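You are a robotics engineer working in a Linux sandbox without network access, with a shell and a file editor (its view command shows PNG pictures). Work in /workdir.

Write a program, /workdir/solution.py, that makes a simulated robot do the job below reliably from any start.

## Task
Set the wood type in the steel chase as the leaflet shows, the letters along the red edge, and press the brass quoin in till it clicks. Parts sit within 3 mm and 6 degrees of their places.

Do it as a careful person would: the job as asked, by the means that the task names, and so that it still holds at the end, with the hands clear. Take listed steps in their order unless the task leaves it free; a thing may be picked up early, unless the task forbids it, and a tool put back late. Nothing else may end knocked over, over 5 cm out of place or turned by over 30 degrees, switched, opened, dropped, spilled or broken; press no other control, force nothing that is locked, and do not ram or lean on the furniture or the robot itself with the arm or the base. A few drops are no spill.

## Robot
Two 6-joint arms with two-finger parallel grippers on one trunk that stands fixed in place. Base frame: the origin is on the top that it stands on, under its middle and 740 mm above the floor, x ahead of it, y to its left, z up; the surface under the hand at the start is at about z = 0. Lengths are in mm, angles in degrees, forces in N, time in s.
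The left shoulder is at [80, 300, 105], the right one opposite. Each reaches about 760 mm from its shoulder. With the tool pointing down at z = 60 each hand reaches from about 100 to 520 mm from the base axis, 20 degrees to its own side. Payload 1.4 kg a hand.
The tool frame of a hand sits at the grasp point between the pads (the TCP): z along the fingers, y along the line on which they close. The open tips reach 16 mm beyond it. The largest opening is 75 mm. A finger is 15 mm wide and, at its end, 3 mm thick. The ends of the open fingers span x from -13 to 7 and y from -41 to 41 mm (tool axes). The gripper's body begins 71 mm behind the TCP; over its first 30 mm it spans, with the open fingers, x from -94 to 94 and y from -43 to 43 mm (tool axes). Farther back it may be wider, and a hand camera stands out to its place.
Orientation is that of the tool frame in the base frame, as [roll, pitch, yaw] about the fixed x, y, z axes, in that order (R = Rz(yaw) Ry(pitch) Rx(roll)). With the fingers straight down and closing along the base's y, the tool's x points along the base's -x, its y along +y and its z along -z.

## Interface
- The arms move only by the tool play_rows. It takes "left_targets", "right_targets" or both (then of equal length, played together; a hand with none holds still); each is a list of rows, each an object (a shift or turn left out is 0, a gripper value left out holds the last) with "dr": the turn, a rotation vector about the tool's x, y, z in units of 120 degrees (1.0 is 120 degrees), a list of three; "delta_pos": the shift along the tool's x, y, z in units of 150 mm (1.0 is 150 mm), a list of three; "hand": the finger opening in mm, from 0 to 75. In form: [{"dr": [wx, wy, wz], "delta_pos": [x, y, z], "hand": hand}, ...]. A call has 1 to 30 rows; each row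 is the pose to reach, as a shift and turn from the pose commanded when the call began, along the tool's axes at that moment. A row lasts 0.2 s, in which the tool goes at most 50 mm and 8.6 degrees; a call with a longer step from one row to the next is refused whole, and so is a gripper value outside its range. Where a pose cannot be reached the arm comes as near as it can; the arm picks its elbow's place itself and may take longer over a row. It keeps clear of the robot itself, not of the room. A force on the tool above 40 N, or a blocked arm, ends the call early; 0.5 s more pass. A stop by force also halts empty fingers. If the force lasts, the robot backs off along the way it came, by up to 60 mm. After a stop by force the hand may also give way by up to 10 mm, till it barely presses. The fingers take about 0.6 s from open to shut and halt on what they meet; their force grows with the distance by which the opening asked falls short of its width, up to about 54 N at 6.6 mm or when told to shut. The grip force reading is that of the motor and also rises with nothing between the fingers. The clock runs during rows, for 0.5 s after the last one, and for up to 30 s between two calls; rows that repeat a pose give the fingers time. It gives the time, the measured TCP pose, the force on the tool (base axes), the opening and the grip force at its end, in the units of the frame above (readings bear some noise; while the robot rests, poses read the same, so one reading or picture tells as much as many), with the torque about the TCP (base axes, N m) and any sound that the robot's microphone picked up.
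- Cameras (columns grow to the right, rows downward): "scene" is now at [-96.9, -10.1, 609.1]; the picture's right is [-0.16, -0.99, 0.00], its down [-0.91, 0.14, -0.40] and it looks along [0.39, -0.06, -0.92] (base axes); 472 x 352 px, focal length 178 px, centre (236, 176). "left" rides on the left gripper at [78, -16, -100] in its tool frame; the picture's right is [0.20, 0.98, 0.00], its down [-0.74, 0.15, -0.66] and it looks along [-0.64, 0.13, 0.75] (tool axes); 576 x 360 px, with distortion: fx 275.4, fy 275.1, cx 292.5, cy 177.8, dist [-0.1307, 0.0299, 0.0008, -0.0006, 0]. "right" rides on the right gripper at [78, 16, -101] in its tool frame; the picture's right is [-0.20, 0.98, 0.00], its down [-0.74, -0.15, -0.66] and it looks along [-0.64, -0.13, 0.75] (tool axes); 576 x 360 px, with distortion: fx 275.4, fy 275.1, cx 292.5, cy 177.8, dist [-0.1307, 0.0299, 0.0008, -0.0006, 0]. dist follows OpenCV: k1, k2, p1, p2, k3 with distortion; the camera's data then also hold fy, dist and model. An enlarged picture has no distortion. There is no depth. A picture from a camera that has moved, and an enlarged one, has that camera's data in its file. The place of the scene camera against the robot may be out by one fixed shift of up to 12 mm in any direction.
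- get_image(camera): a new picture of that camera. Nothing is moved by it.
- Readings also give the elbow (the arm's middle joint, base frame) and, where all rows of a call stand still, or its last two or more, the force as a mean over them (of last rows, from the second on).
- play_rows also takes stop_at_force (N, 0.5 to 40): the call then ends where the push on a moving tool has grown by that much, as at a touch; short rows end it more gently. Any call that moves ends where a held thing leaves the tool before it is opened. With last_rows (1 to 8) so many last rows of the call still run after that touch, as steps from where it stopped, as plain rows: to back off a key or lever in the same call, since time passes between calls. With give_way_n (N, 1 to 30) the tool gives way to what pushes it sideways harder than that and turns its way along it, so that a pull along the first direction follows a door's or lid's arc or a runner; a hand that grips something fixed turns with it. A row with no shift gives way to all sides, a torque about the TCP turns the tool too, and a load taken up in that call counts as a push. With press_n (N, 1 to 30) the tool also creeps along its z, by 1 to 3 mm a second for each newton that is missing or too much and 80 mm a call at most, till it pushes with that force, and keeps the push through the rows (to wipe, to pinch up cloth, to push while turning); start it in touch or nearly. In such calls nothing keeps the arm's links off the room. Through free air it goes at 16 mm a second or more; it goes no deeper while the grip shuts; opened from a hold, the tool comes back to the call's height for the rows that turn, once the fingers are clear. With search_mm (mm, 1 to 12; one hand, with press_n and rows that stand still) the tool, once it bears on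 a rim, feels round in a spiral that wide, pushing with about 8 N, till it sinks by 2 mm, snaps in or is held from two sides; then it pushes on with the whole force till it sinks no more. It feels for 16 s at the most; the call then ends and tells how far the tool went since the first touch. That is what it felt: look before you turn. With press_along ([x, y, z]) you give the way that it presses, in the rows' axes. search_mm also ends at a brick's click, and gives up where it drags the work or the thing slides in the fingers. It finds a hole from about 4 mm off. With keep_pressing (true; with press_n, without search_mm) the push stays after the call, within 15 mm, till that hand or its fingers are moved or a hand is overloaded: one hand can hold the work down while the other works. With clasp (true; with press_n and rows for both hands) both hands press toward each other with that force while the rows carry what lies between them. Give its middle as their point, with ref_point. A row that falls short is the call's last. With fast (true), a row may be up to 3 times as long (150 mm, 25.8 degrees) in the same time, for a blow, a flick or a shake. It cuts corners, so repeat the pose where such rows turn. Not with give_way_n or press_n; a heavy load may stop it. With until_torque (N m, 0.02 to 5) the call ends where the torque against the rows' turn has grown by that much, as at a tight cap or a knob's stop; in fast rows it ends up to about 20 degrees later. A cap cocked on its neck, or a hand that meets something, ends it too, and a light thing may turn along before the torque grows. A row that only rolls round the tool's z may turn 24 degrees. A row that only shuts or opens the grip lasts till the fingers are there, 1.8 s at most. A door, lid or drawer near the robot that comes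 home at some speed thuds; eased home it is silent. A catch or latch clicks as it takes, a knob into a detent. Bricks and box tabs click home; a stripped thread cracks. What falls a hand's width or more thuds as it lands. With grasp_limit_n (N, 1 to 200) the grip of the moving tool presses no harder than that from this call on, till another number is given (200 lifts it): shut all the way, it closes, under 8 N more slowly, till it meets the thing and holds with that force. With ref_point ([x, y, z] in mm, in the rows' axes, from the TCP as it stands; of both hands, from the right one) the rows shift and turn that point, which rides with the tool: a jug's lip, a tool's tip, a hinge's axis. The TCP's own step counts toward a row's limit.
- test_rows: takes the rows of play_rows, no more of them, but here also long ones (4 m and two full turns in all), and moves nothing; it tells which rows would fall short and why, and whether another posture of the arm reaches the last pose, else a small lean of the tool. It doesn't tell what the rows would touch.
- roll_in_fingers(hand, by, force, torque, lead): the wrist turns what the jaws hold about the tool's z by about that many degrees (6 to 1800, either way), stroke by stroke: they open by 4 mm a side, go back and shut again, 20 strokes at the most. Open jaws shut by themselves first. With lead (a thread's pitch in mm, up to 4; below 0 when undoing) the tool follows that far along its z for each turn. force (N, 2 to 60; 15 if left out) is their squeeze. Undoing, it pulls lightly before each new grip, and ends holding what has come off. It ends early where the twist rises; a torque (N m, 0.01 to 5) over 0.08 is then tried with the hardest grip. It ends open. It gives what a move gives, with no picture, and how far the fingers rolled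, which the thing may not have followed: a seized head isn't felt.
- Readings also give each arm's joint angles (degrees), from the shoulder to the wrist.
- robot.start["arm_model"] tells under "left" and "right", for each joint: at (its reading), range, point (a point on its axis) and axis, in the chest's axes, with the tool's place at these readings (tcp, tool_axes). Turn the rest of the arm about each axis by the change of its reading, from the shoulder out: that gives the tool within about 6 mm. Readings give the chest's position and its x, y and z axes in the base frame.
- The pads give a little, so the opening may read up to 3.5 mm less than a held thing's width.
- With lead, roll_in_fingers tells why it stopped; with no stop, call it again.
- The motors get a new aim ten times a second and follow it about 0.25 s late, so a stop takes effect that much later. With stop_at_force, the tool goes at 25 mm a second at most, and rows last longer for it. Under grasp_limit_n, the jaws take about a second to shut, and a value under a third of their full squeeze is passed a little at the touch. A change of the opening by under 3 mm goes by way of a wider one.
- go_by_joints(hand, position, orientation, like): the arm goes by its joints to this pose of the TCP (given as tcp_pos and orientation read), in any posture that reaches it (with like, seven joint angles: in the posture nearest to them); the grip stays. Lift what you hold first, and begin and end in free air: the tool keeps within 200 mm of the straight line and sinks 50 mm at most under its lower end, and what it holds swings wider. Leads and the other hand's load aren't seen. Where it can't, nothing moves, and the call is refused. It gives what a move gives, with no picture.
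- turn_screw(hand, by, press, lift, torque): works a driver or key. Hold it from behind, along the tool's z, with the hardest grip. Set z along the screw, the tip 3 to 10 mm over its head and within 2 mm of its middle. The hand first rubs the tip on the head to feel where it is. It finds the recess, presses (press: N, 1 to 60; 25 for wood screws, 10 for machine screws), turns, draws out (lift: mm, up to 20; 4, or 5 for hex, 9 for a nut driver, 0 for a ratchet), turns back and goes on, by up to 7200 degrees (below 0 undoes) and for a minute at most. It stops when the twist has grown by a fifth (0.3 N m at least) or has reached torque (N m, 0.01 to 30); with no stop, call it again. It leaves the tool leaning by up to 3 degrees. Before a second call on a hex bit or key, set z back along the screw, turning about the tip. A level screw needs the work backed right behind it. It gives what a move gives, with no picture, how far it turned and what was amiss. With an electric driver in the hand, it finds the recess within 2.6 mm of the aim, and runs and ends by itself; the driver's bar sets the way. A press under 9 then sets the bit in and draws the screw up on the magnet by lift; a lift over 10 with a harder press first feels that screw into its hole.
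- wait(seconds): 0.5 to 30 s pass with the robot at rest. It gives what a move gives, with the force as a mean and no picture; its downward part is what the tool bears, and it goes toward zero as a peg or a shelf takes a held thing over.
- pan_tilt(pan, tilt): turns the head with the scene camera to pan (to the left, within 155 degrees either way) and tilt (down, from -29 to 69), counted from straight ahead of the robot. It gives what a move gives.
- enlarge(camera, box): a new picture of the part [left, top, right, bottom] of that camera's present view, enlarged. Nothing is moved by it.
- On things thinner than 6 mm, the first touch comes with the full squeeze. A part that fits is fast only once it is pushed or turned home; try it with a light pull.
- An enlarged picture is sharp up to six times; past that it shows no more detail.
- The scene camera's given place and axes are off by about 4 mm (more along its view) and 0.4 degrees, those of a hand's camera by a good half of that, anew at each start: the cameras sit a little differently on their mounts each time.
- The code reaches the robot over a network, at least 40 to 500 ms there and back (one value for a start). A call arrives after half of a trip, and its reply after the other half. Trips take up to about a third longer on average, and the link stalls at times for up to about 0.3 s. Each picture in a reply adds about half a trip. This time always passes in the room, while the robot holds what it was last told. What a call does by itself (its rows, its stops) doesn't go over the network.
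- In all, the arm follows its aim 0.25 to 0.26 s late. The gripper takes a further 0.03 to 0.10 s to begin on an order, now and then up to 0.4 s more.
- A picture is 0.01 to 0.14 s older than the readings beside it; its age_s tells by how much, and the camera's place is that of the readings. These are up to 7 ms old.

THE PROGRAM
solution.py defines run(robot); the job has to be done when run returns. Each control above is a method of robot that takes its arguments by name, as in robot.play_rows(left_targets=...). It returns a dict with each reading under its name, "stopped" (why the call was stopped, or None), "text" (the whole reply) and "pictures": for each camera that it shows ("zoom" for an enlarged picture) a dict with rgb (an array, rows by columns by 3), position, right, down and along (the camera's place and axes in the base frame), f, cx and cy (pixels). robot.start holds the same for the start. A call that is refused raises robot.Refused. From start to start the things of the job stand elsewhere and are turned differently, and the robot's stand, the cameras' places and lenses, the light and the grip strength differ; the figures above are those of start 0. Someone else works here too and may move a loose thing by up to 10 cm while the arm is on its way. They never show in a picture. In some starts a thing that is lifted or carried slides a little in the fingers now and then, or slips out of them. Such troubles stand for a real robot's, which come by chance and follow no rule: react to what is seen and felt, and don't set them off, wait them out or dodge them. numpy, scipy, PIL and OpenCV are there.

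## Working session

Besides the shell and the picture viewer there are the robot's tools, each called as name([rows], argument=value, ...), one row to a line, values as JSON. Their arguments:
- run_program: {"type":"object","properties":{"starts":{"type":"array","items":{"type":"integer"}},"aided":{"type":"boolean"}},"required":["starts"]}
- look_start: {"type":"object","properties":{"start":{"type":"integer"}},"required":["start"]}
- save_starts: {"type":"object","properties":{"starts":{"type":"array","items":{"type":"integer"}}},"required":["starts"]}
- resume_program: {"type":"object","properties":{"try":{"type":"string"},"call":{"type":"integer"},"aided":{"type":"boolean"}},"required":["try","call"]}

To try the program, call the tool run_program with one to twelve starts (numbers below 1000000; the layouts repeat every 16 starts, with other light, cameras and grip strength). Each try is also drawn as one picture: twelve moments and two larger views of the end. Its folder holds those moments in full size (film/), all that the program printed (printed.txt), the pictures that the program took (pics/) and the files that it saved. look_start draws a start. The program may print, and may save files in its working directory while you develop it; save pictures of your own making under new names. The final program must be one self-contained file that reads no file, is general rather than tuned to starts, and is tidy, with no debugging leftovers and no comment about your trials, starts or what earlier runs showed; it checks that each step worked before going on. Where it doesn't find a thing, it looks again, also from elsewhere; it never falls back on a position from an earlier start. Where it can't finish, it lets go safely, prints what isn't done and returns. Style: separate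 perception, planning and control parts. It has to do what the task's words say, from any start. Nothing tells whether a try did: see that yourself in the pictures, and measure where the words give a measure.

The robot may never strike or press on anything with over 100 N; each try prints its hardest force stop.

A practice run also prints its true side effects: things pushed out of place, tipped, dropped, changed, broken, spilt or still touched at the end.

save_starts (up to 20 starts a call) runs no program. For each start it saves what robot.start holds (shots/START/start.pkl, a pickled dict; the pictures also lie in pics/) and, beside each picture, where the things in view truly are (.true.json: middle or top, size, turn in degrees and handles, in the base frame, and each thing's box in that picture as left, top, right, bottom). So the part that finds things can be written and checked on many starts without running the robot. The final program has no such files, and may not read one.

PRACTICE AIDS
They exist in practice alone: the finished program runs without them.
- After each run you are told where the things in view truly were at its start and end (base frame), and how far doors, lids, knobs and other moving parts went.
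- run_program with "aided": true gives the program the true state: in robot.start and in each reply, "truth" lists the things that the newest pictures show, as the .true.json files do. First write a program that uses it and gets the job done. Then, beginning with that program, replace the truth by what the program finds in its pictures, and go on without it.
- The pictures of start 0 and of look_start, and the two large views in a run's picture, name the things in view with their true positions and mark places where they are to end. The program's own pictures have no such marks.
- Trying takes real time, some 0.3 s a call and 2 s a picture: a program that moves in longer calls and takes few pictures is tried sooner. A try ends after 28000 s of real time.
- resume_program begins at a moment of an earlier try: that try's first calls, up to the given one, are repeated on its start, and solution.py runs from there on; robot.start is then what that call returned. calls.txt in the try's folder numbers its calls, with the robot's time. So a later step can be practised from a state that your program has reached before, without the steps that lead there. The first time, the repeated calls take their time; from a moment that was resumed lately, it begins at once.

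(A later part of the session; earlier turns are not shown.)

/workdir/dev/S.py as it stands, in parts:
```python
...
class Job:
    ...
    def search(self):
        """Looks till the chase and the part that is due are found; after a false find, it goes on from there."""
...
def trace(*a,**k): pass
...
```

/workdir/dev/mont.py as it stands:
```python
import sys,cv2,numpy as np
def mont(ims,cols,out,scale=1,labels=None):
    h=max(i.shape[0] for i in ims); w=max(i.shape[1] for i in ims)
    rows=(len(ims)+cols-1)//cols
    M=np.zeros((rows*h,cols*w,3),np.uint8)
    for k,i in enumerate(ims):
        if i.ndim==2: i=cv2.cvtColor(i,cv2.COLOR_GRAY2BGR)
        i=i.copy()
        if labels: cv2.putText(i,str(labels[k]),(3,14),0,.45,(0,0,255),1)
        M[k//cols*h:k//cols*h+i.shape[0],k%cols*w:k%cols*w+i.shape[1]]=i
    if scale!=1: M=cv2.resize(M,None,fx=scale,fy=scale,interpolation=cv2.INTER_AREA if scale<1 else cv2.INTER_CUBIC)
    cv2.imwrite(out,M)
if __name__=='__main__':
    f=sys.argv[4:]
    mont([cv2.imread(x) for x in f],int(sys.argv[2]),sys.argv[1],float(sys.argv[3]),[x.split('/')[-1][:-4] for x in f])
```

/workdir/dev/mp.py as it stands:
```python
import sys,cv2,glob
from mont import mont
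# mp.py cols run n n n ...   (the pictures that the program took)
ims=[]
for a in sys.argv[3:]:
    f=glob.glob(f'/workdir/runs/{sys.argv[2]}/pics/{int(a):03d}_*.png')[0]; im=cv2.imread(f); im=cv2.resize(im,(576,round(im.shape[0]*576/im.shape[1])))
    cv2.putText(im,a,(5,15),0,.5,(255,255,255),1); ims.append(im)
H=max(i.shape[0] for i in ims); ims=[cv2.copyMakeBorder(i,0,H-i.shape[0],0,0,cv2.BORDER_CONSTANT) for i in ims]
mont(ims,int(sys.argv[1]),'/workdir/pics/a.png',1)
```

View /workdir/pics/a.png

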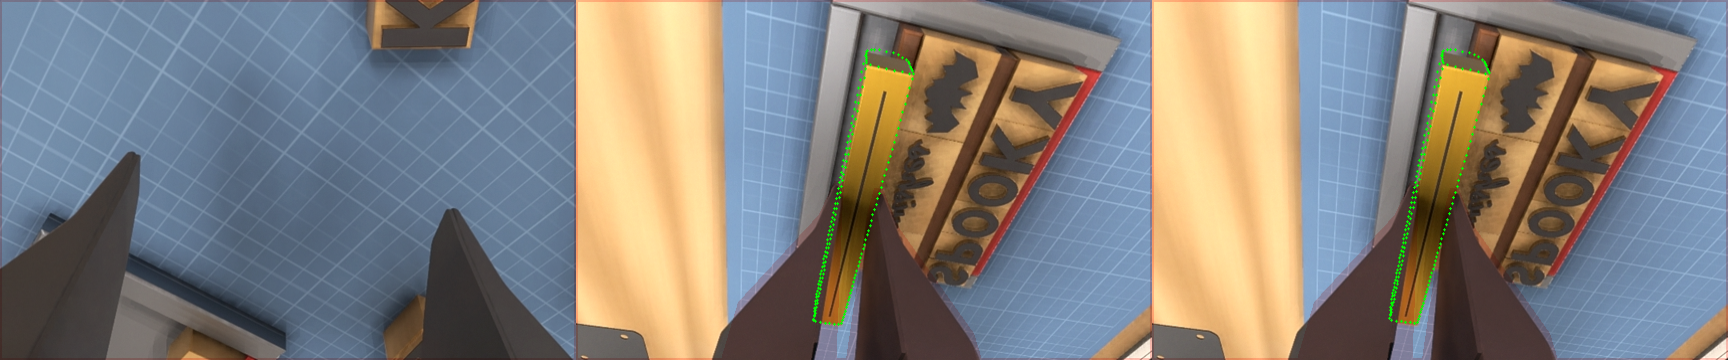

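```bash
cd /workdir && python3 - <<'EOF'
import glob,re,numpy as np
rows=[]
for f in sorted(glob.glob('runs/0[2-6]*/trace.txt')):
    t=open(f).read()
    if 'snap' not in t: continue
    L=t.split('\n'); k=max(i for i,l in enumerate(L) if 'snap' in l)
    pr=[l for l in L[k:k+3] if '] press' in l]
    if not pr: continue
    v=[float(x) for x in re.findall(r'-?\d+\.?\d*',pr[0].split('press')[1])]
    dn=[l for l in L[:k] if '] down' in l]
    d=[float(x) for x in re.findall(r'-?\d+\.?\d*',dn[-1].split('down')[1])] if dn else [0,0,np.nan]
    g=[l for l in L[:k] if '] gripped' in l]
    rows.append((v[3],d[2],v[-1],f.split('/')[1],g[-1].split('gripped')[1] if g else ''))
a=np.array([r[:3] for r in rows]); print(len(a),np.nanmean(a,0).round(2),np.nanstd(a,0).round(2))
print('press z',np.sort(a[:,0])); print('down z',np.sort(a[:,1]))
for r in sorted(rows)[:6]+sorted(rows)[-6:]: print(r)
EOF
grep -n "slipped" -B12 runs/051_start127/trace.txt | cut -c1-170 | head -40; grep "press\|down" runs/051_start127/trace.txt | tail -6
```

```text
77 [-0.32  2.62  7.03] [0.55 1.37 3.08]
press z [-1.7 -1.2 -1.1 -1.1 -1.1 -1.  -1.  -0.9 -0.8 -0.8 -0.7 -0.7 -0.7 -0.7
 -0.7 -0.7 -0.7 -0.7 -0.7 -0.7 -0.7 -0.6 -0.6 -0.6 -0.6 -0.6 -0.6 -0.6
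 -0.5 -0.5 -0.5 -0.5 -0.5 -0.5 -0.5 -0.5 -0.5 -0.4 -0.4 -0.4 -0.4 -0.4
 -0.3 -0.3 -0.3 -0.3 -0.2 -0.2 -0.2 -0.2 -0.2 -0.2 -0.2 -0.2 -0.1 -0.1
 -0.1 -0.1 -0.1 -0.  -0.  -0.  -0.   0.2  0.2  0.3  0.3  0.4  0.4  0.4
  0.5  0.5  0.6  0.6  0.7  0.7  2.1]
down z [-1.6 -0.   0.6  0.7  0.8  0.9  1.   1.1  1.3  1.3  1.4  1.4  1.4  1.4
  1.5  1.6  1.6  1.7  1.7  1.7  1.9  2.   2.   2.   2.   2.1  2.1  2.1
  2.2  2.2  2.3  2.3  2.4  2.4  2.4  2.5  2.5  2.5  2.5  2.5  2.6  2.7
  2.7  2.8  2.8  2.8  2.8  2.9  2.9  2.9  2.9  2.9  3.   3.1  3.1  3.2
  3.3  3.4  3.5  3.6  3.6  3.6  3.6  3.6  3.6  3.7  3.7  3.9  4.   4.2
  4.4  4.4  4.9  5.4  5.7  6.2  7.3]
(-1.7, 2.4, 8.0, '043_start104', ' 12.9 14 57.2 ')
(-1.2, 1.5, 8.4, '042_start100', ' 12.9 14 52.7 ')
(-1.1, 1.3, 5.8, '039_start89', ' 13.2 14 55.2 ')
(-1.1, 2.9, 8.8, '054_start129', ' 13.3 14 57.9 ')
(-1.1, 3.1, 7.6, '029_start63', ' 13.2 14 51.6 ')
(-1.0, 3.5, 6.5, '023_start61', ' 13.4 14 53.8 ')
(0.5, 3.9, 9.6, '041_start92', ' 13.1 14 55.3 ')
(0.6, 1.7, 0.2, '042_start103', ' 13.4 14 55.1 ')
(0.6, 4.2, 0.5, '054_start132', ' 13.3 14 52.7 ')
(0.7, 2.9, 0.9, '039_start82', ' 13.3 14 57.1 ')
(0.7, 3.2, 1.3, '034_start79', ' 13.5 14 52.1 ')
(2.1, 4.9, 1.6, '054_start130', ' 13.3 14 56.6 ')
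343-[482]    level/amiss 0.53 [-0.   0.6  0.   0.   0.   0. ] 0.37 [ 2.1 -0.3  4.5  0.  -4.3 -0.1] 
344-[482]    in row strip 0.53 [-0.   0.6  0.   0.   0.   0. ] 
345-[482] step 11 quoin None 0 
346-[482] == move quoin [399. 217.  16.] left set 1.7 lean 0 0.0 
347-[485] look left (array([-0.1, -0.1,  0.3]), True) 
348-[486] inspect quoin 0.69 [ 0.9  0.7 -0.   0.  -0.  -0.1] #83
349-[486] rival quoin 0.76 [ 1.2 -2.4 -0.   0.  -0.  -0.1] #84
350-[490]    settle 2 [ 0.7  0.7 -0.9  0.1 -0.1  0.1] 
351-[491]    settle 0 [-0.   0.2  1.5 -0.   0.1 -0. ] 
352-[492] gripped 13.4 14 52.2 
353-[495] STOP stopped in row 10 (left hand): the held thing left the tool; the commanded pose is now the measured one [] 0.3 [276.  21.  86.] 
354-[496] sync True 
355:[496] TROUBLE the quoin slipped out of the left hand 
[310] down [-0.7 -9.2 -1.   0.2 -0.2 -0.1] [ 0.3 -1.   3.3] 
[371] down [ 0.6 -8.8 -0.5 -0.1 -0.5  0.3] [ 0.3 -1.3  4.2] 
[410] down [ -1.1 -10.9   0.6  -0.1  -0.5   0.3] [ 0.3 -0.1  5.4] 
[456] down [ 1.  -8.2  0.3  0.1 -0.8  0.1] [ 0.5 -0.9  2.9] 
[608] down [ 1.5  0.   2.5  0.4 -1.  -0.2] [ 0.9 -0.8  6. ] 
[618] press 0 [-0.2 -1.3 -0.2 -0.2 -0.1 -0.1] [ 0.9 -1.6  3.4] 
```

```bash
cd /workdir && python3 - <<'EOF'
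import glob,re,numpy as np
rows=[]
for f in sorted(glob.glob('runs/0[2-6]*/trace.txt')):
    t=open(f).read()
    if 'DROP' in t: continue
    L=t.split('\n'); cur=None
    for i,l in enumerate(L):
        m=re.search(r'== move (\w+) \[.*?\] (\w+) (set|\[)',l)
        if m: cur=m.groups()
        if '] gripped' in l and 'settle' in L[i-1] and cur:
            v=[float(x) for x in re.findall(r'-?\d+\.?\d*',L[i-1].split('settle')[1])]
            nxt=next((x for x in L[i+1:] if 'TROUBLE' in x or '== move' in x),'')
            rows.append((cur[0],cur[2]=='set',v[3],'slipped' in nxt or 'shifted' in nxt))
q=np.array([r[2] for r in rows if r[0]=='quoin' and r[1]]); print('quoin',len(q),np.sort(q))
a=np.array([r[2] for r in rows if r[1]]); print('all',len(a),a.mean().round(2),a.std().round(2),np.percentile(a,[1,5,50,95,99]))
print([r[:3] for r in rows if r[3]])
EOF
sed -n 1,66p src/p7_arm.py | grep -n "DEAD_BAND\|HEAVY"
```

```text
quoin 65 [-1.8 -1.6 -1.5 -1.5 -1.5 -1.4 -1.4 -1.3 -1.2 -1.1 -1.1 -1.1 -1.  -1.
 -1.  -0.9 -0.8 -0.8 -0.8 -0.8 -0.8 -0.8 -0.8 -0.6 -0.6 -0.5 -0.5 -0.4
 -0.4 -0.3 -0.3 -0.2 -0.2 -0.2 -0.2 -0.1 -0.  -0.  -0.  -0.  -0.   0.1
  0.2  0.2  0.4  0.4  0.4  0.5  0.5  0.6  0.6  0.7  0.8  0.8  1.   1.
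  1.2  1.4  1.4  1.4  1.4  1.5  1.5  1.5  1.5]
all 753 -0.37 0.91 [-1.948 -1.7   -0.4    1.4    1.7  ]
[('O', True, -0.7), ('strip', False, -0.5), ('quoin', True, -0.8), ('strip', True, 1.3), ('Y', True, 1.0), ('S', True, -1.3), ('S', True, -1.1), ('pumpkin', False, -0.1), ('O', True, 0.2), ('pumpkin', True, -1.4), ('bat', True, -0.7), ('bat', False, -0.6), ('quoin', True, 1.5), ('O', True, -1.3), ('S', True, -1.1)]
5:DEAD_BAND = np.array([0.28, 0.6, 0.6, 0.35, 0.33, 0.48])   # degrees that each joint trails by, at first
6:HEAVY = np.array([0, 1, 1, 0, 0, 0], bool)      # joints that stick, and then move by a jerk
```

```bash
cd /workdir && awk '$1>=686 && $1<=706' runs/068_start146/calls.txt | tr '\n' ';'; echo; awk '$1>=739 && $1<=756' runs/068_start146/calls.txt | tr '\n' ';'; sed -n 1,3p runs/068_start146/calls.txt
```

```text
686 784.2 s enlarge;687 784.3 s enlarge;688 784.4 s enlarge;689 784.5 s enlarge;690 784.6 s enlarge;691 784.8 s enlarge;692 784.9 s enlarge;693 785.0 s enlarge;694 785.1 s enlarge;695 785.2 s enlarge;696 785.3 s enlarge;697 785.4 s enlarge;698 785.5 s enlarge;699 785.6 s enlarge;700 785.7 s enlarge;701 786.9 s test_rows;702 788.9 s play_rows;703 789.0 s test_rows;704 791.3 s play_rows;705 791.4 s get_image;706 791.6 s enlarge;
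739 818.3 s play_rows;740 818.3 s get_image;741 818.4 s enlarge;742 818.5 s enlarge;743 818.7 s enlarge;744 818.8 s enlarge;745 818.9 s enlarge;746 819.0 s enlarge;747 819.1 s enlarge;748 819.2 s enlarge;749 819.3 s enlarge;750 819.4 s enlarge;751 819.5 s enlarge;752 819.6 s enlarge;753 819.7 s enlarge;754 819.8 s enlarge;755 819.9 s enlarge;756 822.1 s test_rows;1 0.8 s go_by_joints
2 1.6 s go_by_joints
3 3.7 s play_rows
```

```bash
cd /workdir && awk '$1>=630 && $1<=722' runs/068_start146/calls.txt | grep -v enlarge | tr '\n' ';'
```

```text
630 724.5 s get_image;632 724.9 s test_rows;633 726.9 s play_rows;634 727.0 s get_image;635 728.1 s play_rows;636 729.0 s play_rows;637 730.0 s play_rows;638 731.0 s play_rows;639 732.0 s play_rows;640 733.4 s play_rows;641 734.4 s play_rows;642 735.4 s play_rows;643 736.3 s play_rows;644 739.7 s play_rows;645 742.5 s play_rows;646 742.6 s get_image;648 743.0 s test_rows;649 747.2 s play_rows;650 747.2 s get_image;652 747.7 s test_rows;653 751.7 s play_rows;654 751.8 s test_rows;655 753.6 s play_rows;656 753.7 s get_image;658 754.3 s test_rows;659 755.7 s play_rows;660 757.1 s play_rows;661 758.0 s play_rows;662 759.5 s play_rows;663 759.6 s test_rows;664 762.9 s play_rows;665 763.7 s go_by_joints;666 764.5 s play_rows;667 764.6 s test_rows;668 768.0 s play_rows;669 768.8 s go_by_joints;670 769.0 s get_image;672 769.5 s test_rows;673 773.6 s play_rows;674 773.7 s get_image;676 774.1 s test_rows;677 776.3 s play_rows;678 776.4 s get_image;680 777.0 s test_rows;681 781.2 s play_rows;682 781.3 s test_rows;683 783.2 s play_rows;684 784.0 s go_by_joints;685 784.1 s get_image;701 786.9 s test_rows;702 788.9 s play_rows;703 789.0 s test_rows;704 791.3 s play_rows;705 791.4 s get_image;707 792.0 s test_rows;708 793.4 s play_rows;709 794.8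 s play_rows;710 795.8 s play_rows;711 796.7 s play_rows;712 798.1 s play_rows;713 798.9 s play_rows;714 799.7 s go_by_joints;715 799.8 s test_rows;716 802.1 s play_rows;717 802.2 s test_rows;718 805.8 s play_rows;719 806.6 s go_by_joints;720 806.7 s get_image;
```

```bash
cd /workdir && cat > solution.py <<'EOF'
def run(robot):
    def show(tag, r):
        print(tag, r["left_tcp_pos"], r["left_opening"], r["left_gripper_force"], r["left_ft_force"], r.get("stopped"))
    def go(*zs, hand=None):
        rows = [{"delta_pos": [0, 0, z / 150], **({} if hand is None else {"hand": hand})} for z in zs]
        return robot.play_rows(left_targets=rows)
    show("gripped", robot.start)
    robot.enlarge(camera="left", box=[230, 90, 374, 180])
    for k in range(1, 5):
        show("up", go(-3, -6, -6))
    robot.enlarge(camera="left", box=[230, 90, 374, 180])
    show("rest", robot.wait(seconds=3))
    robot.enlarge(camera="left", box=[230, 90, 374, 180])
EOF
```

```text
(no output)
```

resume_program(try="068_start146", call=711)

```text
start 146: the program ran to its end; ended at 805 s after 8 calls; force stops 0; side effects: none; picture: runs/070_start146/film.png
truly, at the start (base frame, mm): letter y block middle [266.0, -288.0, 18.0], turned 27.0 degrees; letter k block middle [262.0, 213.0, 18.0], turned -52.0 degrees; letter o block middle [158.0, -101.0, 16.0], turned -49.0 degrees; letter o block middle [182.0, 231.0, 18.0], turned -104.0 degrees; letter p block middle [365.0, 112.0, 18.0], turned -170.0 degrees; letter s block middle [107.0, -129.0, 12.0], turned -63.0 degrees; bat block middle [112.0, 33.0, 12.0], turned 25.0 degrees; word block middle [451.0, -17.0, 18.0], turned 82.0 degrees; pumpkin block middle [444.0, -93.0, 18.0], turned 172.0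 degrees; spacing strip middle [383.0, 208.0, 15.0], turned 136.0 degrees; spacing strip middle [136.0, -207.0, 13.0], turned 27.0 degrees; spring quoin middle [301.0, 353.0, 16.0], turned -174.0 degrees; type project board middle [315.0, -5.0, 3.0], turned -90.0 degrees; steel chase middle [265.0, -5.0, 12.0], turned -90.0 degrees; type leaflet middle [590.0, -5.0, 133.0], turned -90.0 degrees
truly, at the end (base frame, mm): letter y block middle [296.0, 44.0, 21.0], turned -90.0 degrees; letter k block middle [296.0, 22.0, 21.0], turned -90.0 degrees; letter o block middle [296.0, 1.0, 21.0], turned -90.0 degrees; letter o block middle [296.0, -19.0, 21.0], turned -90.0 degrees; letter p block middle [296.0, -38.0, 21.0], turned -90.0 degrees; letter s block middle [297.0, -57.0, 21.0], turned -90.0 degrees; bat block middle [259.0, 38.0, 21.0], turned -90.0 degrees; word block middle [259.0, -7.0, 21.0], turned -90.0 degrees; pumpkin block middle [259.0, -49.0, 21.0], turned -90.0 degrees; spacing strip middle [278.0, -5.0, 18.0], turned 90.0 degrees; spacing strip middle [240.0, -5.0, 18.0], turned 90.0 degrees; spring quoin middle [336.0, 204.0, 16.0], turned 145.0 degrees; type project board middle [315.0, -5.0, 3.0], turned -90.0 degrees; steel chase middle [266.0, -5.0, 12.0], turned -90.0 degrees; type leaflet middle [590.0, -5.0, 133.0], turned -90.0 degrees
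gripped [328.9, 209.5, 34.7] 13.0 57.3 [-0.5, 1.4, 3.1] None
up [326.6, 210.4, 36.1] 13.0 56.9 [-1.1, 0.9, -1.7] None
up [326.9, 210.4, 39.2] 13.0 56.8 [-0.6, 0.0, -2.8] None
up [327.2, 209.9, 44.0] 13.0 56.9 [-0.3, 0.8, -1.8] None
up [327.0, 210.2, 50.0] 0.1 39.1 [-0.8, 0.5, -0.6] None
rest [327.3, 210.1, 50.3] 0.1 39.1 [0.1, -0.3, -0.3] None
```

```bash
cd /workdir && cp keep/solution_067.py solution.py && ls -d runs/* | tail -2 && ls $(ls -d runs/* | tail -1)/pics | tail -12
```

```text
runs/068_start149
runs/070_start146
764_zoom.json
764_zoom.png
769_zoom.json
769_zoom.png
771_zoom.json
771_zoom.png
```

```bash
cd /workdir/dev && python3 mp.py 3 070_start146 764 769 771
```

```text
(no output)
```

View /workdir/pics/a.png

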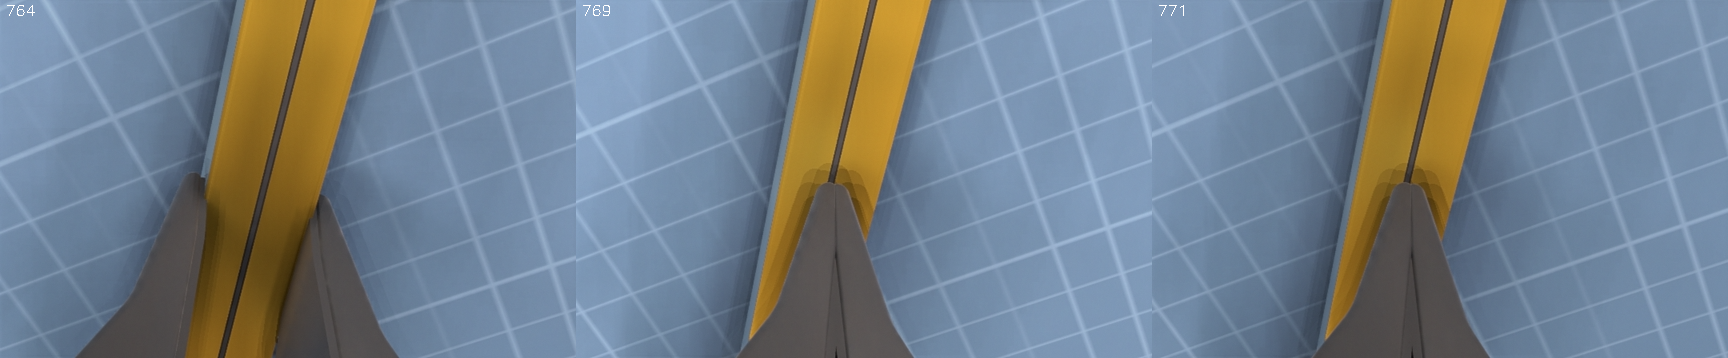

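```bash
cd /workdir && cat > solution.py <<'EOF'
def run(robot):
    last = [robot.start]
    def go(*zs, hand=None):
        rows = [{"delta_pos": [0, 0, z / 150], **({} if hand is None else {"hand": hand})} for z in zs]
        last[0] = robot.play_rows(left_targets=rows)
        return last[0]
    def z(): return last[0]["left_tcp_pos"][2]
    def to(t):
        for _ in range(4):
            d = z() - t
            if abs(d) < 0.7: break
            go(d / 2, d, d)
    z0 = z()
    for deeper in (3, 0, 3, 0, 2, 0, 2, 0, 3, 0, 2):
        go(0, hand=17); go(0, hand=28); go(-8, -8)
        to(z0 - deeper)
        r = go(0, hand=0); zg, og = z(), r["left_opening"]
        r = go(-8, -16, -16)
        up = r["left_opening"]
        last[0] = r = robot.wait(seconds=5)
        print("deeper", deeper, round(z0 - zg, 1), "opening", og, up, r["left_opening"], "z", z(), r["left_ft_force"])
        if r["left_opening"] > 5:
            to(zg + 0.5)
        else:
            go(0); go(0)
    go(0, hand=28); go(-20, -40)
EOF
```

```text
(no output)
```

resume_program(try="068_start146", call=711)

```text
start 146: the program ran to its end; ended at 993 s after 130 calls; force stops 0; side effects: none; picture: runs/071_start146/film.png
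truly, at the start (base frame, mm): letter y block middle [266.0, -288.0, 18.0], turned 27.0 degrees; letter k block middle [262.0, 213.0, 18.0], turned -52.0 degrees; letter o block middle [158.0, -101.0, 16.0], turned -49.0 degrees; letter o block middle [182.0, 231.0, 18.0], turned -104.0 degrees; letter p block middle [365.0, 112.0, 18.0], turned -170.0 degrees; letter s block middle [107.0, -129.0, 12.0], turned -63.0 degrees; bat block middle [112.0, 33.0, 12.0], turned 25.0 degrees; word block middle [451.0, -17.0, 18.0], turned 82.0 degrees; pumpkin block middle [444.0, -93.0, 18.0], turned 172.0 degrees; spacing strip middle [383.0, 208.0, 15.0], turned 136.0 degrees; spacing strip middle [136.0, -207.0, 13.0], turned 27.0 degrees; spring quoin middle [301.0, 353.0, 16.0], turned -174.0 degrees; type project board middle [315.0, -5.0, 3.0], turned -90.0 degrees; steel chase middle [265.0, -5.0, 12.0], turned -90.0 degrees; type leaflet middle [590.0, -5.0, 133.0], turned -90.0 degrees
truly, at the end (base frame, mm): letter y block middle [296.0, 44.0, 21.0], turned -90.0 degrees; letter k block middle [296.0, 22.0, 21.0], turned -90.0 degrees; letter o block middle [296.0, 1.0, 21.0], turned -90.0 degrees; letter o block middle [296.0, -19.0, 21.0], turned -90.0 degrees; letter p block middle [296.0, -38.0, 21.0], turned -90.0 degrees; letter s block middle [297.0, -57.0, 21.0], turned -90.0 degrees; bat block middle [259.0, 38.0, 21.0], turned -90.0 degrees; word block middle [259.0, -7.0, 21.0], turned -90.0 degrees; pumpkin block middle [259.0, -49.0, 21.0], turned -90.0 degrees; spacing strip middle [278.0, -5.0, 18.0], turned 90.0 degrees; spacing strip middle [240.0, -5.0, 18.0], turned 90.0 degrees; spring quoin middle [345.0, 197.0, 16.0], turned 145.0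 degrees; type project board middle [315.0, -5.0, 3.0], turned -90.0 degrees; steel chase middle [266.0, -5.0, 12.0], turned -90.0 degrees; type leaflet middle [590.0, -5.0, 133.0], turned -90.0 degrees
deeper 3 2.7 opening 13.3 13.3 13.3 z 38.7 [-0.7, 0.8, -1.9]
deeper 0 0.3 opening 13.1 13.1 13.1 z 46.7 [0.1, -0.3, -1.1]
deeper 3 2.5 opening 13.3 13.3 13.3 z 39.4 [-0.1, 0.5, -1.6]
deeper 0 -1.0 opening 13.1 13.1 13.1 z 47.6 [0.1, -0.1, -1.4]
deeper 2 2.1 opening 13.4 13.4 13.4 z 38.8 [0.0, -0.6, -1.8]
deeper 0 -1.8 opening 13.4 13.4 13.4 z 49.6 [-0.2, -0.4, -1.7]
deeper 2 2.6 opening 13.1 13.1 13.1 z 39.5 [-0.2, 0.4, -1.1]
deeper 0 -0.5 opening 13.2 13.2 13.2 z 47.2 [-0.2, 0.2, -1.4]
deeper 3 2.0 opening 13.3 13.3 13.3 z 39.3 [-0.6, 0.5, -2.1]
deeper 0 -0.2 opening 13.5 13.5 13.5 z 42.7 [-0.3, 0.4, -1.7]
deeper 2 1.8 opening 13.2 13.2 13.2 z 40.1 [0.0, 0.7, -2.0]
```

```bash
cd /workdir && cp keep/solution_067.py solution.py
```

```text
(no output)
```

```bash
cd /workdir && cmp solution.py keep/solution_067.py && echo same
```

```text
same
```

run_program(starts=[150,151,152,153,154,155])

```text
start 150: the program ran to its end; ended at 1530 s after 993 calls; force stops 0; side effects: none; picture: runs/072_start150/film.png
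truly, at the start (base frame, mm): letter k block middle [188.0, 2.0, 18.0], turned 90.0 degrees; letter o block middle [449.0, -88.0, 18.0], turned -151.0 degrees; letter p block middle [398.0, -215.0, 18.0], turned 9.0 degrees; letter s block middle [317.0, -423.0, 18.0], turned -96.0 degrees; bat block middle [402.0, -375.0, 18.0], turned 41.0 degrees; word block middle [307.0, 306.0, 16.0], turned 44.0 degrees; pumpkin block middle [157.0, -297.0, 16.0], turned -146.0 degrees; spacing strip middle [190.0, 154.0, 15.0], turned 179.0 degrees; spacing strip middle [376.0, -276.0, 15.0], turned -172.0 degrees; spring quoin middle [183.0, 234.0, 16.0], turned -15.0 degrees; type project board middle [315.0, -105.0, 3.0], turned -90.0 degrees; steel chase middle [265.0, -105.0, 12.0], turned -90.0 degrees; type leaflet middle [588.0, -92.0, 133.0], turned -88.0 degrees
truly, at the end (base frame, mm): letter y block middle [296.0, -56.0, 21.0], turned -90.0 degrees; letter k block middle [296.0, -78.0, 21.0], turned -90.0 degrees; letter o block middle [296.0, -120.0, 21.0], turned -90.0 degrees; letter o block middle [296.0, -99.0, 21.0], turned -90.0 degrees; letter p block middle [296.0, -139.0, 21.0], turned -90.0 degrees; letter s block middle [296.0, -157.0, 21.0], turned -90.0 degrees; bat block middle [259.0, -62.0, 21.0], turned -90.0 degrees; word block middle [259.0, -107.0, 21.0], turned -90.0 degrees; pumpkin block middle [259.0, -149.0, 21.0], turned -90.0 degrees; spacing strip middle [278.0, -105.0, 18.0], turned 90.0 degrees; spacing strip middle [240.0, -106.0, 18.0], turned -90.0 degrees; spring quoin middle [228.0, -105.0, 19.0], turned 90.0 degrees; steel chase middle [265.0, -105.0, 12.0], turned -90.0 degrees; type project board middle [315.0,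 -105.0, 3.0], turned -90.0 degrees; type leaflet middle [588.0, -92.0, 133.0], turned -88.0 degrees
Going on after this: the strip slipped out of the right hand.
Going on after this: the right arm was stopped: stopped in row 1 (right hand): the held thing left the tool; the commanded pose is now the measured one.
Going on after this: the place for the bat isn't free.
Going on after this: the right arm can't reach the pumpkin.
Going on after this: the pumpkin slipped out of the right hand.
Going on after this: the quoin slipped out of the right hand.
Going on after this: the hand didn't get to the quoin.
The forme is set, and the quoin has clicked.

start 151: the program ran to its end; ended at 1002 s after 779 calls; force stops 0; side effects: none; picture: runs/072_start151/film.png
truly, at the start (base frame, mm): letter y block middle [169.0, 110.0, 18.0], turned 66.0 degrees; letter k block middle [385.0, 124.0, 18.0], turned 120.0 degrees; letter o block middle [402.0, 338.0, 18.0], turned 105.0 degrees; letter o block middle [327.0, 536.0, 18.0], turned -43.0 degrees; letter p block middle [359.0, 600.0, 17.0], turned -20.0 degrees; letter s block middle [68.0, -162.0, 12.0], turned -99.0 degrees; bat block middle [436.0, 63.0, 18.0], turned 137.0 degrees; word block middle [343.0, 361.0, 18.0], turned -64.0 degrees; pumpkin block middle [214.0, 92.0, 18.0], turned -90.0 degrees; spacing strip middle [444.0, 445.0, 15.0], turned -115.0 degrees; spacing strip middle [226.0, -169.0, 15.0], turned 31.0 degrees; spring quoin middle [379.0, 229.0, 16.0], turned 122.0 degrees; type project board middle [315.0, 195.0, 3.0], turned -90.0 degrees; type leaflet middle [591.0, 261.0, 133.0], turned -90.0 degrees; steel chase middle [265.0, 195.0, 12.0], turned -90.0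 degrees
truly, at the end (base frame, mm): letter y block middle [296.0, 244.0, 21.0], turned -90.0 degrees; letter k block middle [296.0, 222.0, 21.0], turned -90.0 degrees; letter o block middle [296.0, 181.0, 21.0], turned 90.0 degrees; letter o block middle [296.0, 201.0, 21.0], turned 90.0 degrees; letter p block middle [296.0, 162.0, 21.0], turned -90.0 degrees; letter s block middle [296.0, 144.0, 21.0], turned -90.0 degrees; bat block middle [259.0, 238.0, 21.0], turned -90.0 degrees; word block middle [259.0, 193.0, 21.0], turned -90.0 degrees; pumpkin block middle [259.0, 150.0, 21.0], turned -90.0 degrees; spacing strip middle [278.0, 195.0, 18.0], turned 90.0 degrees; spacing strip middle [240.0, 195.0, 18.0], turned -90.0 degrees; spring quoin middle [228.0, 195.0, 19.0], turned 90.0 degrees; steel chase middle [266.0, 195.0, 12.0], turned -90.0 degrees; type project board middle [315.0, 195.0, 3.0], turned -90.0 degrees; type leaflet middle [591.0, 261.0, 133.0], turned -90.0 degrees
Going on after this: the Y slipped out of the right hand.
Going on after this: the O slipped out of the left hand.
Going on after this: the left arm was stopped: stopped in row 1 (left hand): the held thing left the tool; the commanded pose is now the measured one.
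Going on after this: the left arm can't reach the S.
Going on after this: the left arm has no free way.
The forme is set, and the quoin has clicked.

start 152: the program ran to its end; ended at 826 s after 693 calls; force stops 0; side effects: none; picture: runs/072_start152/film.png
truly, at the start (base frame, mm): letter y block middle [283.0, 72.0, 18.0], turned -97.0 degrees; letter k block middle [191.0, 547.0, 18.0], turned -105.0 degrees; letter o block middle [440.0, 0.0, 18.0], turned 151.0 degrees; letter o block middle [177.0, 219.0, 18.0], turned 81.0 degrees; letter p block middle [377.0, 445.0, 18.0], turned -169.0 degrees; bat block middle [146.0, 43.0, 15.0], turned 171.0 degrees; word block middle [373.0, 506.0, 18.0], turned 85.0 degrees; pumpkin block middle [454.0, 56.0, 18.0], turned -145.0 degrees; spacing strip middle [441.0, 424.0, 15.0], turned -103.0 degrees; spacing strip middle [295.0, -136.0, 15.0], turned -19.0 degrees; spring quoin middle [373.0, 242.0, 16.0], turned -76.0 degrees; type project board middle [315.0, 195.0, 3.0], turned -90.0 degrees; type leaflet middle [592.0, 271.0, 133.0], turned -91.0 degrees; steel chase middle [265.0, 195.0, 12.0], turned -90.0 degrees
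truly, at the end (base frame, mm): letter y block middle [296.0, 244.0, 21.0], turned -90.0 degrees; letter k block middle [296.0, 222.0, 21.0], turned -90.0 degrees; letter o block middle [296.0, 181.0, 21.0], turned 90.0 degrees; letter o block middle [296.0, 201.0, 21.0], turned 90.0 degrees; letter p block middle [296.0, 162.0, 21.0], turned -90.0 degrees; letter s block middle [296.0, 144.0, 21.0], turned -90.0 degrees; bat block middle [259.0, 238.0, 21.0], turned -90.0 degrees; word block middle [259.0, 193.0, 21.0], turned -90.0 degrees; pumpkin block middle [259.0, 150.0, 21.0], turned -90.0 degrees; spacing strip middle [278.0, 195.0, 18.0], turned 90.0 degrees; spacing strip middle [240.0, 196.0, 18.0], turned -90.0 degrees; spring quoin middle [228.0, 195.0, 19.0], turned -90.0 degrees; steel chase middle [266.0, 195.0, 12.0], turned -90.0 degrees; type project board middle [315.0, 195.0, 3.0], turned -90.0 degrees; type leaflet middle [592.0, 271.0, 133.0], turned -91.0 degrees
The forme is set, and the quoin has clicked.

start 153: the program ran to its end; ended at 1169 s after 829 calls; force stops 0; side effects: none; picture: runs/072_start153/film.png
truly, at the start (base frame, mm): letter k block middle [386.0, 108.0, 18.0], turned 18.0 degrees; letter o block middle [228.0, -309.0, 18.0], turned -12.0 degrees; letter o block middle [232.0, 210.0, 18.0], turned 151.0 degrees; letter p block middle [321.0, 319.0, 18.0], turned -96.0 degrees; letter s block middle [143.0, -231.0, 9.0], turned -142.0 degrees; bat block middle [393.0, -335.0, 18.0], turned -171.0 degrees; word block middle [217.0, 355.0, 16.0], turned 34.0 degrees; pumpkin block middle [416.0, -163.0, 18.0], turned 106.0 degrees; spacing strip middle [314.0, 208.0, 15.0], turned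 -36.0 degrees; spacing strip middle [269.0, -216.0, 15.0], turned -154.0 degrees; spring quoin middle [134.0, 203.0, 14.0], turned -3.0 degrees; type project board middle [315.0, -55.0, 3.0], turned -90.0 degrees; steel chase middle [265.0, -55.0, 12.0], turned -90.0 degrees; type leaflet middle [590.0, -54.0, 133.0], turned -92.0 degrees
truly, at the end (base frame, mm): letter y block middle [296.0, -6.0, 21.0], turned -90.0 degrees; letter k block middle [296.0, -28.0, 21.0], turned -90.0 degrees; letter o block middle [296.0, -49.0, 21.0], turned 90.0 degrees; letter o block middle [296.0, -69.0, 21.0], turned 90.0 degrees; letter p block middle [296.0, -88.0, 21.0], turned -90.0 degrees; letter s block middle [296.0, -107.0, 21.0], turned -90.0 degrees; bat block middle [259.0, -12.0, 21.0], turned -90.0 degrees; word block middle [259.0, -57.0, 21.0], turned -90.0 degrees; pumpkin block middle [259.0, -99.0, 21.0], turned -90.0 degrees; spacing strip middle [240.0, -55.0, 18.0], turned -90.0 degrees; spacing strip middle [278.0, -55.0, 18.0], turned -90.0 degrees; spring quoin middle [228.0, -55.0, 19.0], turned 90.0 degrees; steel chase middle [265.0, -55.0, 12.0], turned -90.0 degrees; type project board middle [315.0, -55.0, 3.0], turned -90.0 degrees
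Going on after this: the hand didn't get to the S.
Going on after this: the hand didn't get to the S.
The forme is set, and the quoin has clicked.

start 154: the program ran to its end; ended at 775 s after 679 calls; force stops 0; side effects: none; picture: runs/072_start154/film.png
truly, at the start (base frame, mm): letter y block middle [239.0, -510.0, 18.0], turned 130.0 degrees; letter k block middle [95.0, -14.0, 12.0], turned 25.0 degrees; letter o block middle [328.0, -541.0, 18.0], turned 13.0 degrees; letter o block middle [172.0, 95.0, 18.0], turned -121.0 degrees; letter p block middle [276.0, 72.0, 18.0], turned -106.0 degrees; letter s block middle [446.0, -419.0, 18.0], turned -170.0 degrees; bat block middle [241.0, -578.0, 18.0], turned -38.0 degrees; word block middle [430.0, -128.0, 18.0], turned -104.0 degrees; spacing strip middle [428.0, 73.0, 15.0], turned 134.0 degrees; spacing strip middle [405.0, -226.0, 15.0], turned 179.0 degrees; spring quoin middle [296.0, 150.0, 16.0], turned 167.0 degrees; type project board middle [315.0, -205.0, 3.0], turned -90.0 degrees; steel chase middle [265.0, -205.0, 12.0], turned -90.0 degrees; type leaflet middle [590.0, -216.0, 133.0], turned -92.0 degrees
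truly, at the end (base frame, mm): letter y block middle [296.0, -156.0, 21.0], turned -90.0 degrees; letter k block middle [296.0, -178.0, 21.0], turned -90.0 degrees; letter o block middle [296.0, -219.0, 21.0], turned 90.0 degrees; letter o block middle [296.0, -199.0, 21.0], turned -90.0 degrees; letter p block middle [296.0, -238.0, 21.0], turned -90.0 degrees; letter s block middle [296.0, -256.0, 21.0], turned -90.0 degrees; bat block middle [259.0, -162.0, 21.0], turned -90.0 degrees; word block middle [259.0, -208.0, 21.0], turned -90.0 degrees; pumpkin block middle [259.0, -250.0, 21.0], turned -90.0 degrees; spacing strip middle [240.0, -205.0, 18.0], turned -90.0 degrees; spacing strip middle [278.0, -205.0, 18.0], turned -90.0 degrees; spring quoin middle [228.0, -205.0, 19.0], turned -90.0 degrees; steel chase middle [265.0, -205.0, 12.0], turned -90.0 degrees; type project board middle [315.0, -205.0, 3.0], turned -90.0 degrees; type leaflet middle [590.0, -216.0, 133.0], turned -92.0 degrees
The forme is set, and the quoin has clicked.

start 155: the program ran to its end; ended at 1277 s after 961 calls; force stops 0; side effects: none; picture: runs/072_start155/film.png
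truly, at the start (base frame, mm): letter y block middle [436.0, -162.0, 18.0], turned -166.0 degrees; letter k block middle [178.0, 23.0, 18.0], turned -37.0 degrees; letter o block middle [450.0, -58.0, 18.0], turned 107.0 degrees; letter o block middle [169.0, -167.0, 18.0], turned 145.0 degrees; letter p block middle [386.0, 128.0, 18.0], turned 155.0 degrees; bat block middle [95.0, -157.0, 12.0], turned 150.0 degrees; word block middle [324.0, 62.0, 18.0], turned 102.0 degrees; pumpkin block middle [312.0, -461.0, 18.0], turned 173.0 degrees; spacing strip middle [336.0, 237.0, 15.0], turned 76.0 degrees; spacing strip middle [357.0, -259.0, 15.0], turned -5.0 degrees; spring quoin middle [169.0, 243.0, 16.0], turned -142.0 degrees; type project board middle [315.0, -105.0, 3.0], turned -90.0 degrees; steel chase middle [265.0, -105.0, 12.0], turned -90.0 degrees; type leaflet middle [592.0, -116.0, 133.0], turned -90.0 degrees
truly, at the end (base frame, mm): letter y block middle [297.0, -56.0, 21.0], turned -90.0 degrees; letter k block middle [296.0, -78.0, 21.0], turned -90.0 degrees; letter o block middle [296.0, -119.0, 21.0], turned 90.0 degrees; letter o block middle [296.0, -99.0, 21.0], turned -90.0 degrees; letter p block middle [296.0, -138.0, 21.0], turned -90.0 degrees; letter s block middle [296.0, -157.0, 21.0], turned -90.0 degrees; bat block middle [260.0, -62.0, 21.0], turned -90.0 degrees; word block middle [259.0, -107.0, 21.0], turned -90.0 degrees; pumpkin block middle [259.0, -149.0, 21.0], turned -90.0 degrees; spacing strip middle [240.0, -105.0, 18.0], turned -90.0 degrees; spacing strip middle [278.0, -105.0, 18.0], turned 90.0 degrees; spring quoin middle [228.0, -105.0, 19.0], turned 90.0 degrees; steel chase middle [266.0, -105.0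, 12.0], turned -90.0 degrees; type project board middle [315.0, -105.0, 3.0], turned -90.0 degrees; type leaflet middle [592.0, -116.0, 133.0], turned -90.0 degrees
Going on after this: the strip slipped out of the right hand.
Going on after this: the right arm was stopped: stopped in row 1 (right hand): the held thing left the tool; the commanded pose is now the measured one.
Going on after this: no hand can take hold of the strip.
Going on after this: the left arm can't reach the bat.
Going on after this: the left arm can't reach the bat.
The forme is set, and the quoin has clicked.
```

```bash
cd /workdir && cmp solution.py keep/solution_067.py && cmp solution.py runs/072_start155/solution.py && cmp solution.py runs/068_start145/solution.py && echo "file is the tested one"; grep -c "slipped out" runs/068_*/printed.txt runs/072_*/printed.txt; cd dev && python3 - <<'EOF'
import cv2,glob,os
from mont import mont
ims=[]
for r in sorted(glob.glob('/workdir/runs/068_*')+glob.glob('/workdir/runs/072_*')):
    z=max(glob.glob(r+'/pics/*_zoom.png'),key=lambda f:int(os.path.basename(f).split('_')[0]))
    e=sorted(glob.glob(r+'/film/*.png'))[-1]
    for f in (z,e):
        im=cv2.resize(cv2.imread(f),(320,210),interpolation=cv2.INTER_AREA); cv2.putText(im,r.split('_')[-1],(5,15),0,.5,(0,0,255),1); ims.append(im)
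mont(ims,6,'/workdir/pics/a.png',1)
EOF
```

```text
file is the tested one
runs/068_start143/printed.txt:0
runs/068_start145/printed.txt:1
runs/068_start146/printed.txt:6
runs/068_start147/printed.txt:0
runs/068_start148/printed.txt:0
runs/068_start149/printed.txt:0
runs/072_start150/printed.txt:3
runs/072_start151/printed.txt:2
runs/072_start152/printed.txt:0
runs/072_start153/printed.txt:0
runs/072_start154/printed.txt:0
runs/072_start155/printed.txt:1
```

View /workdir/pics/a.png

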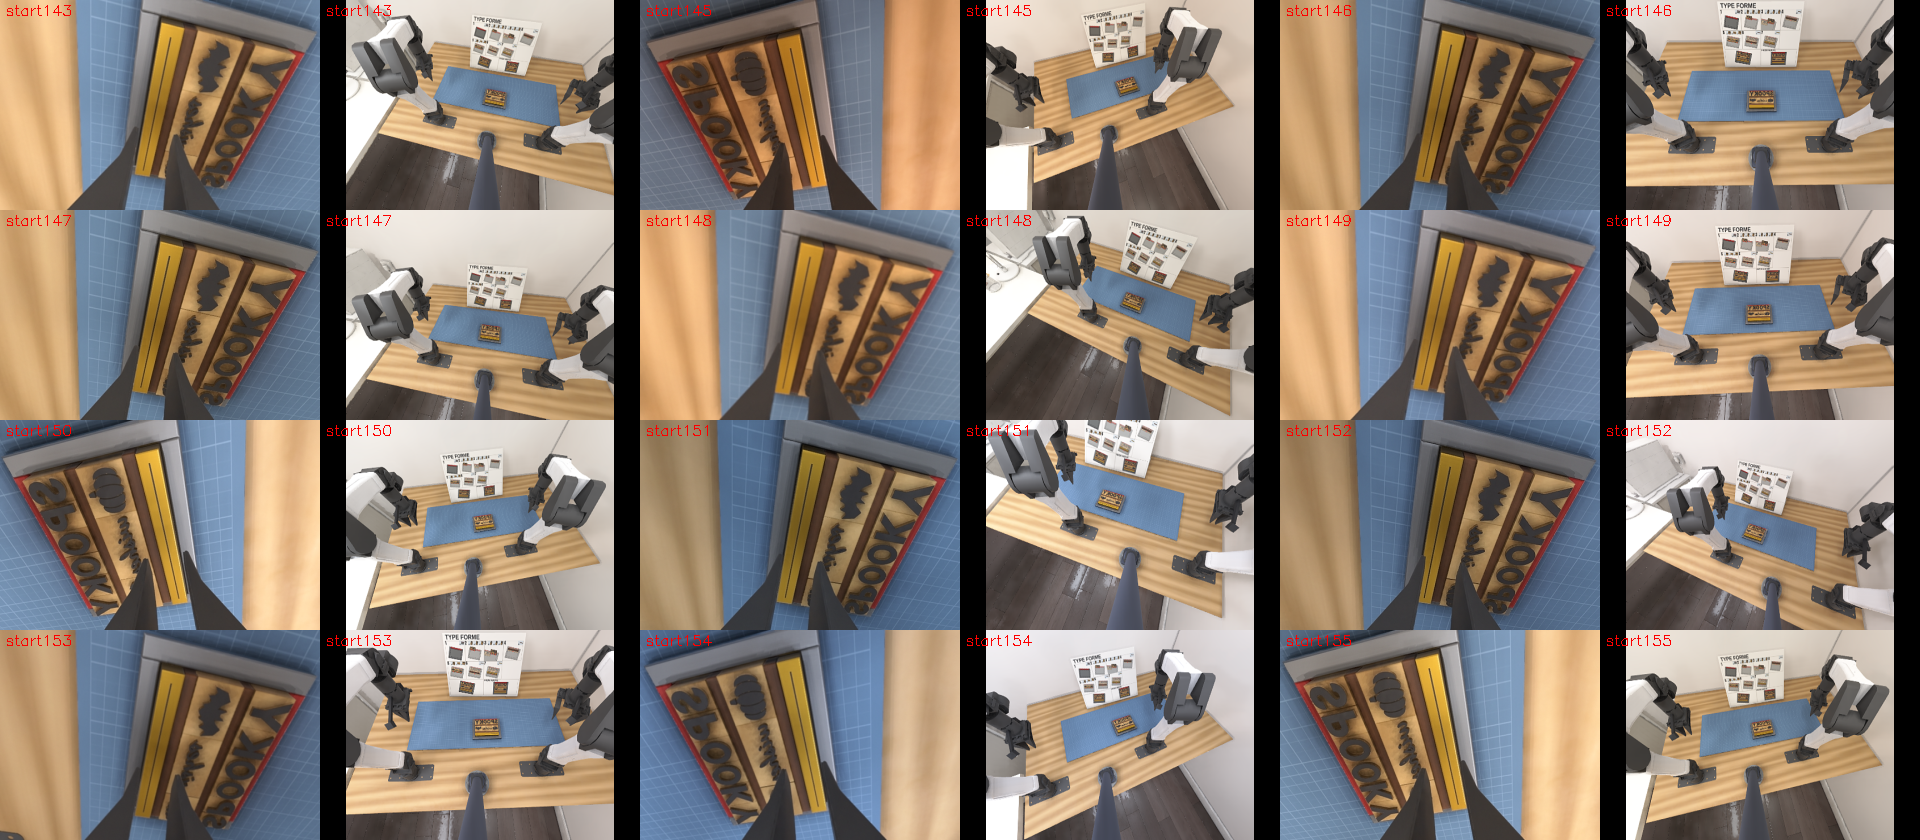

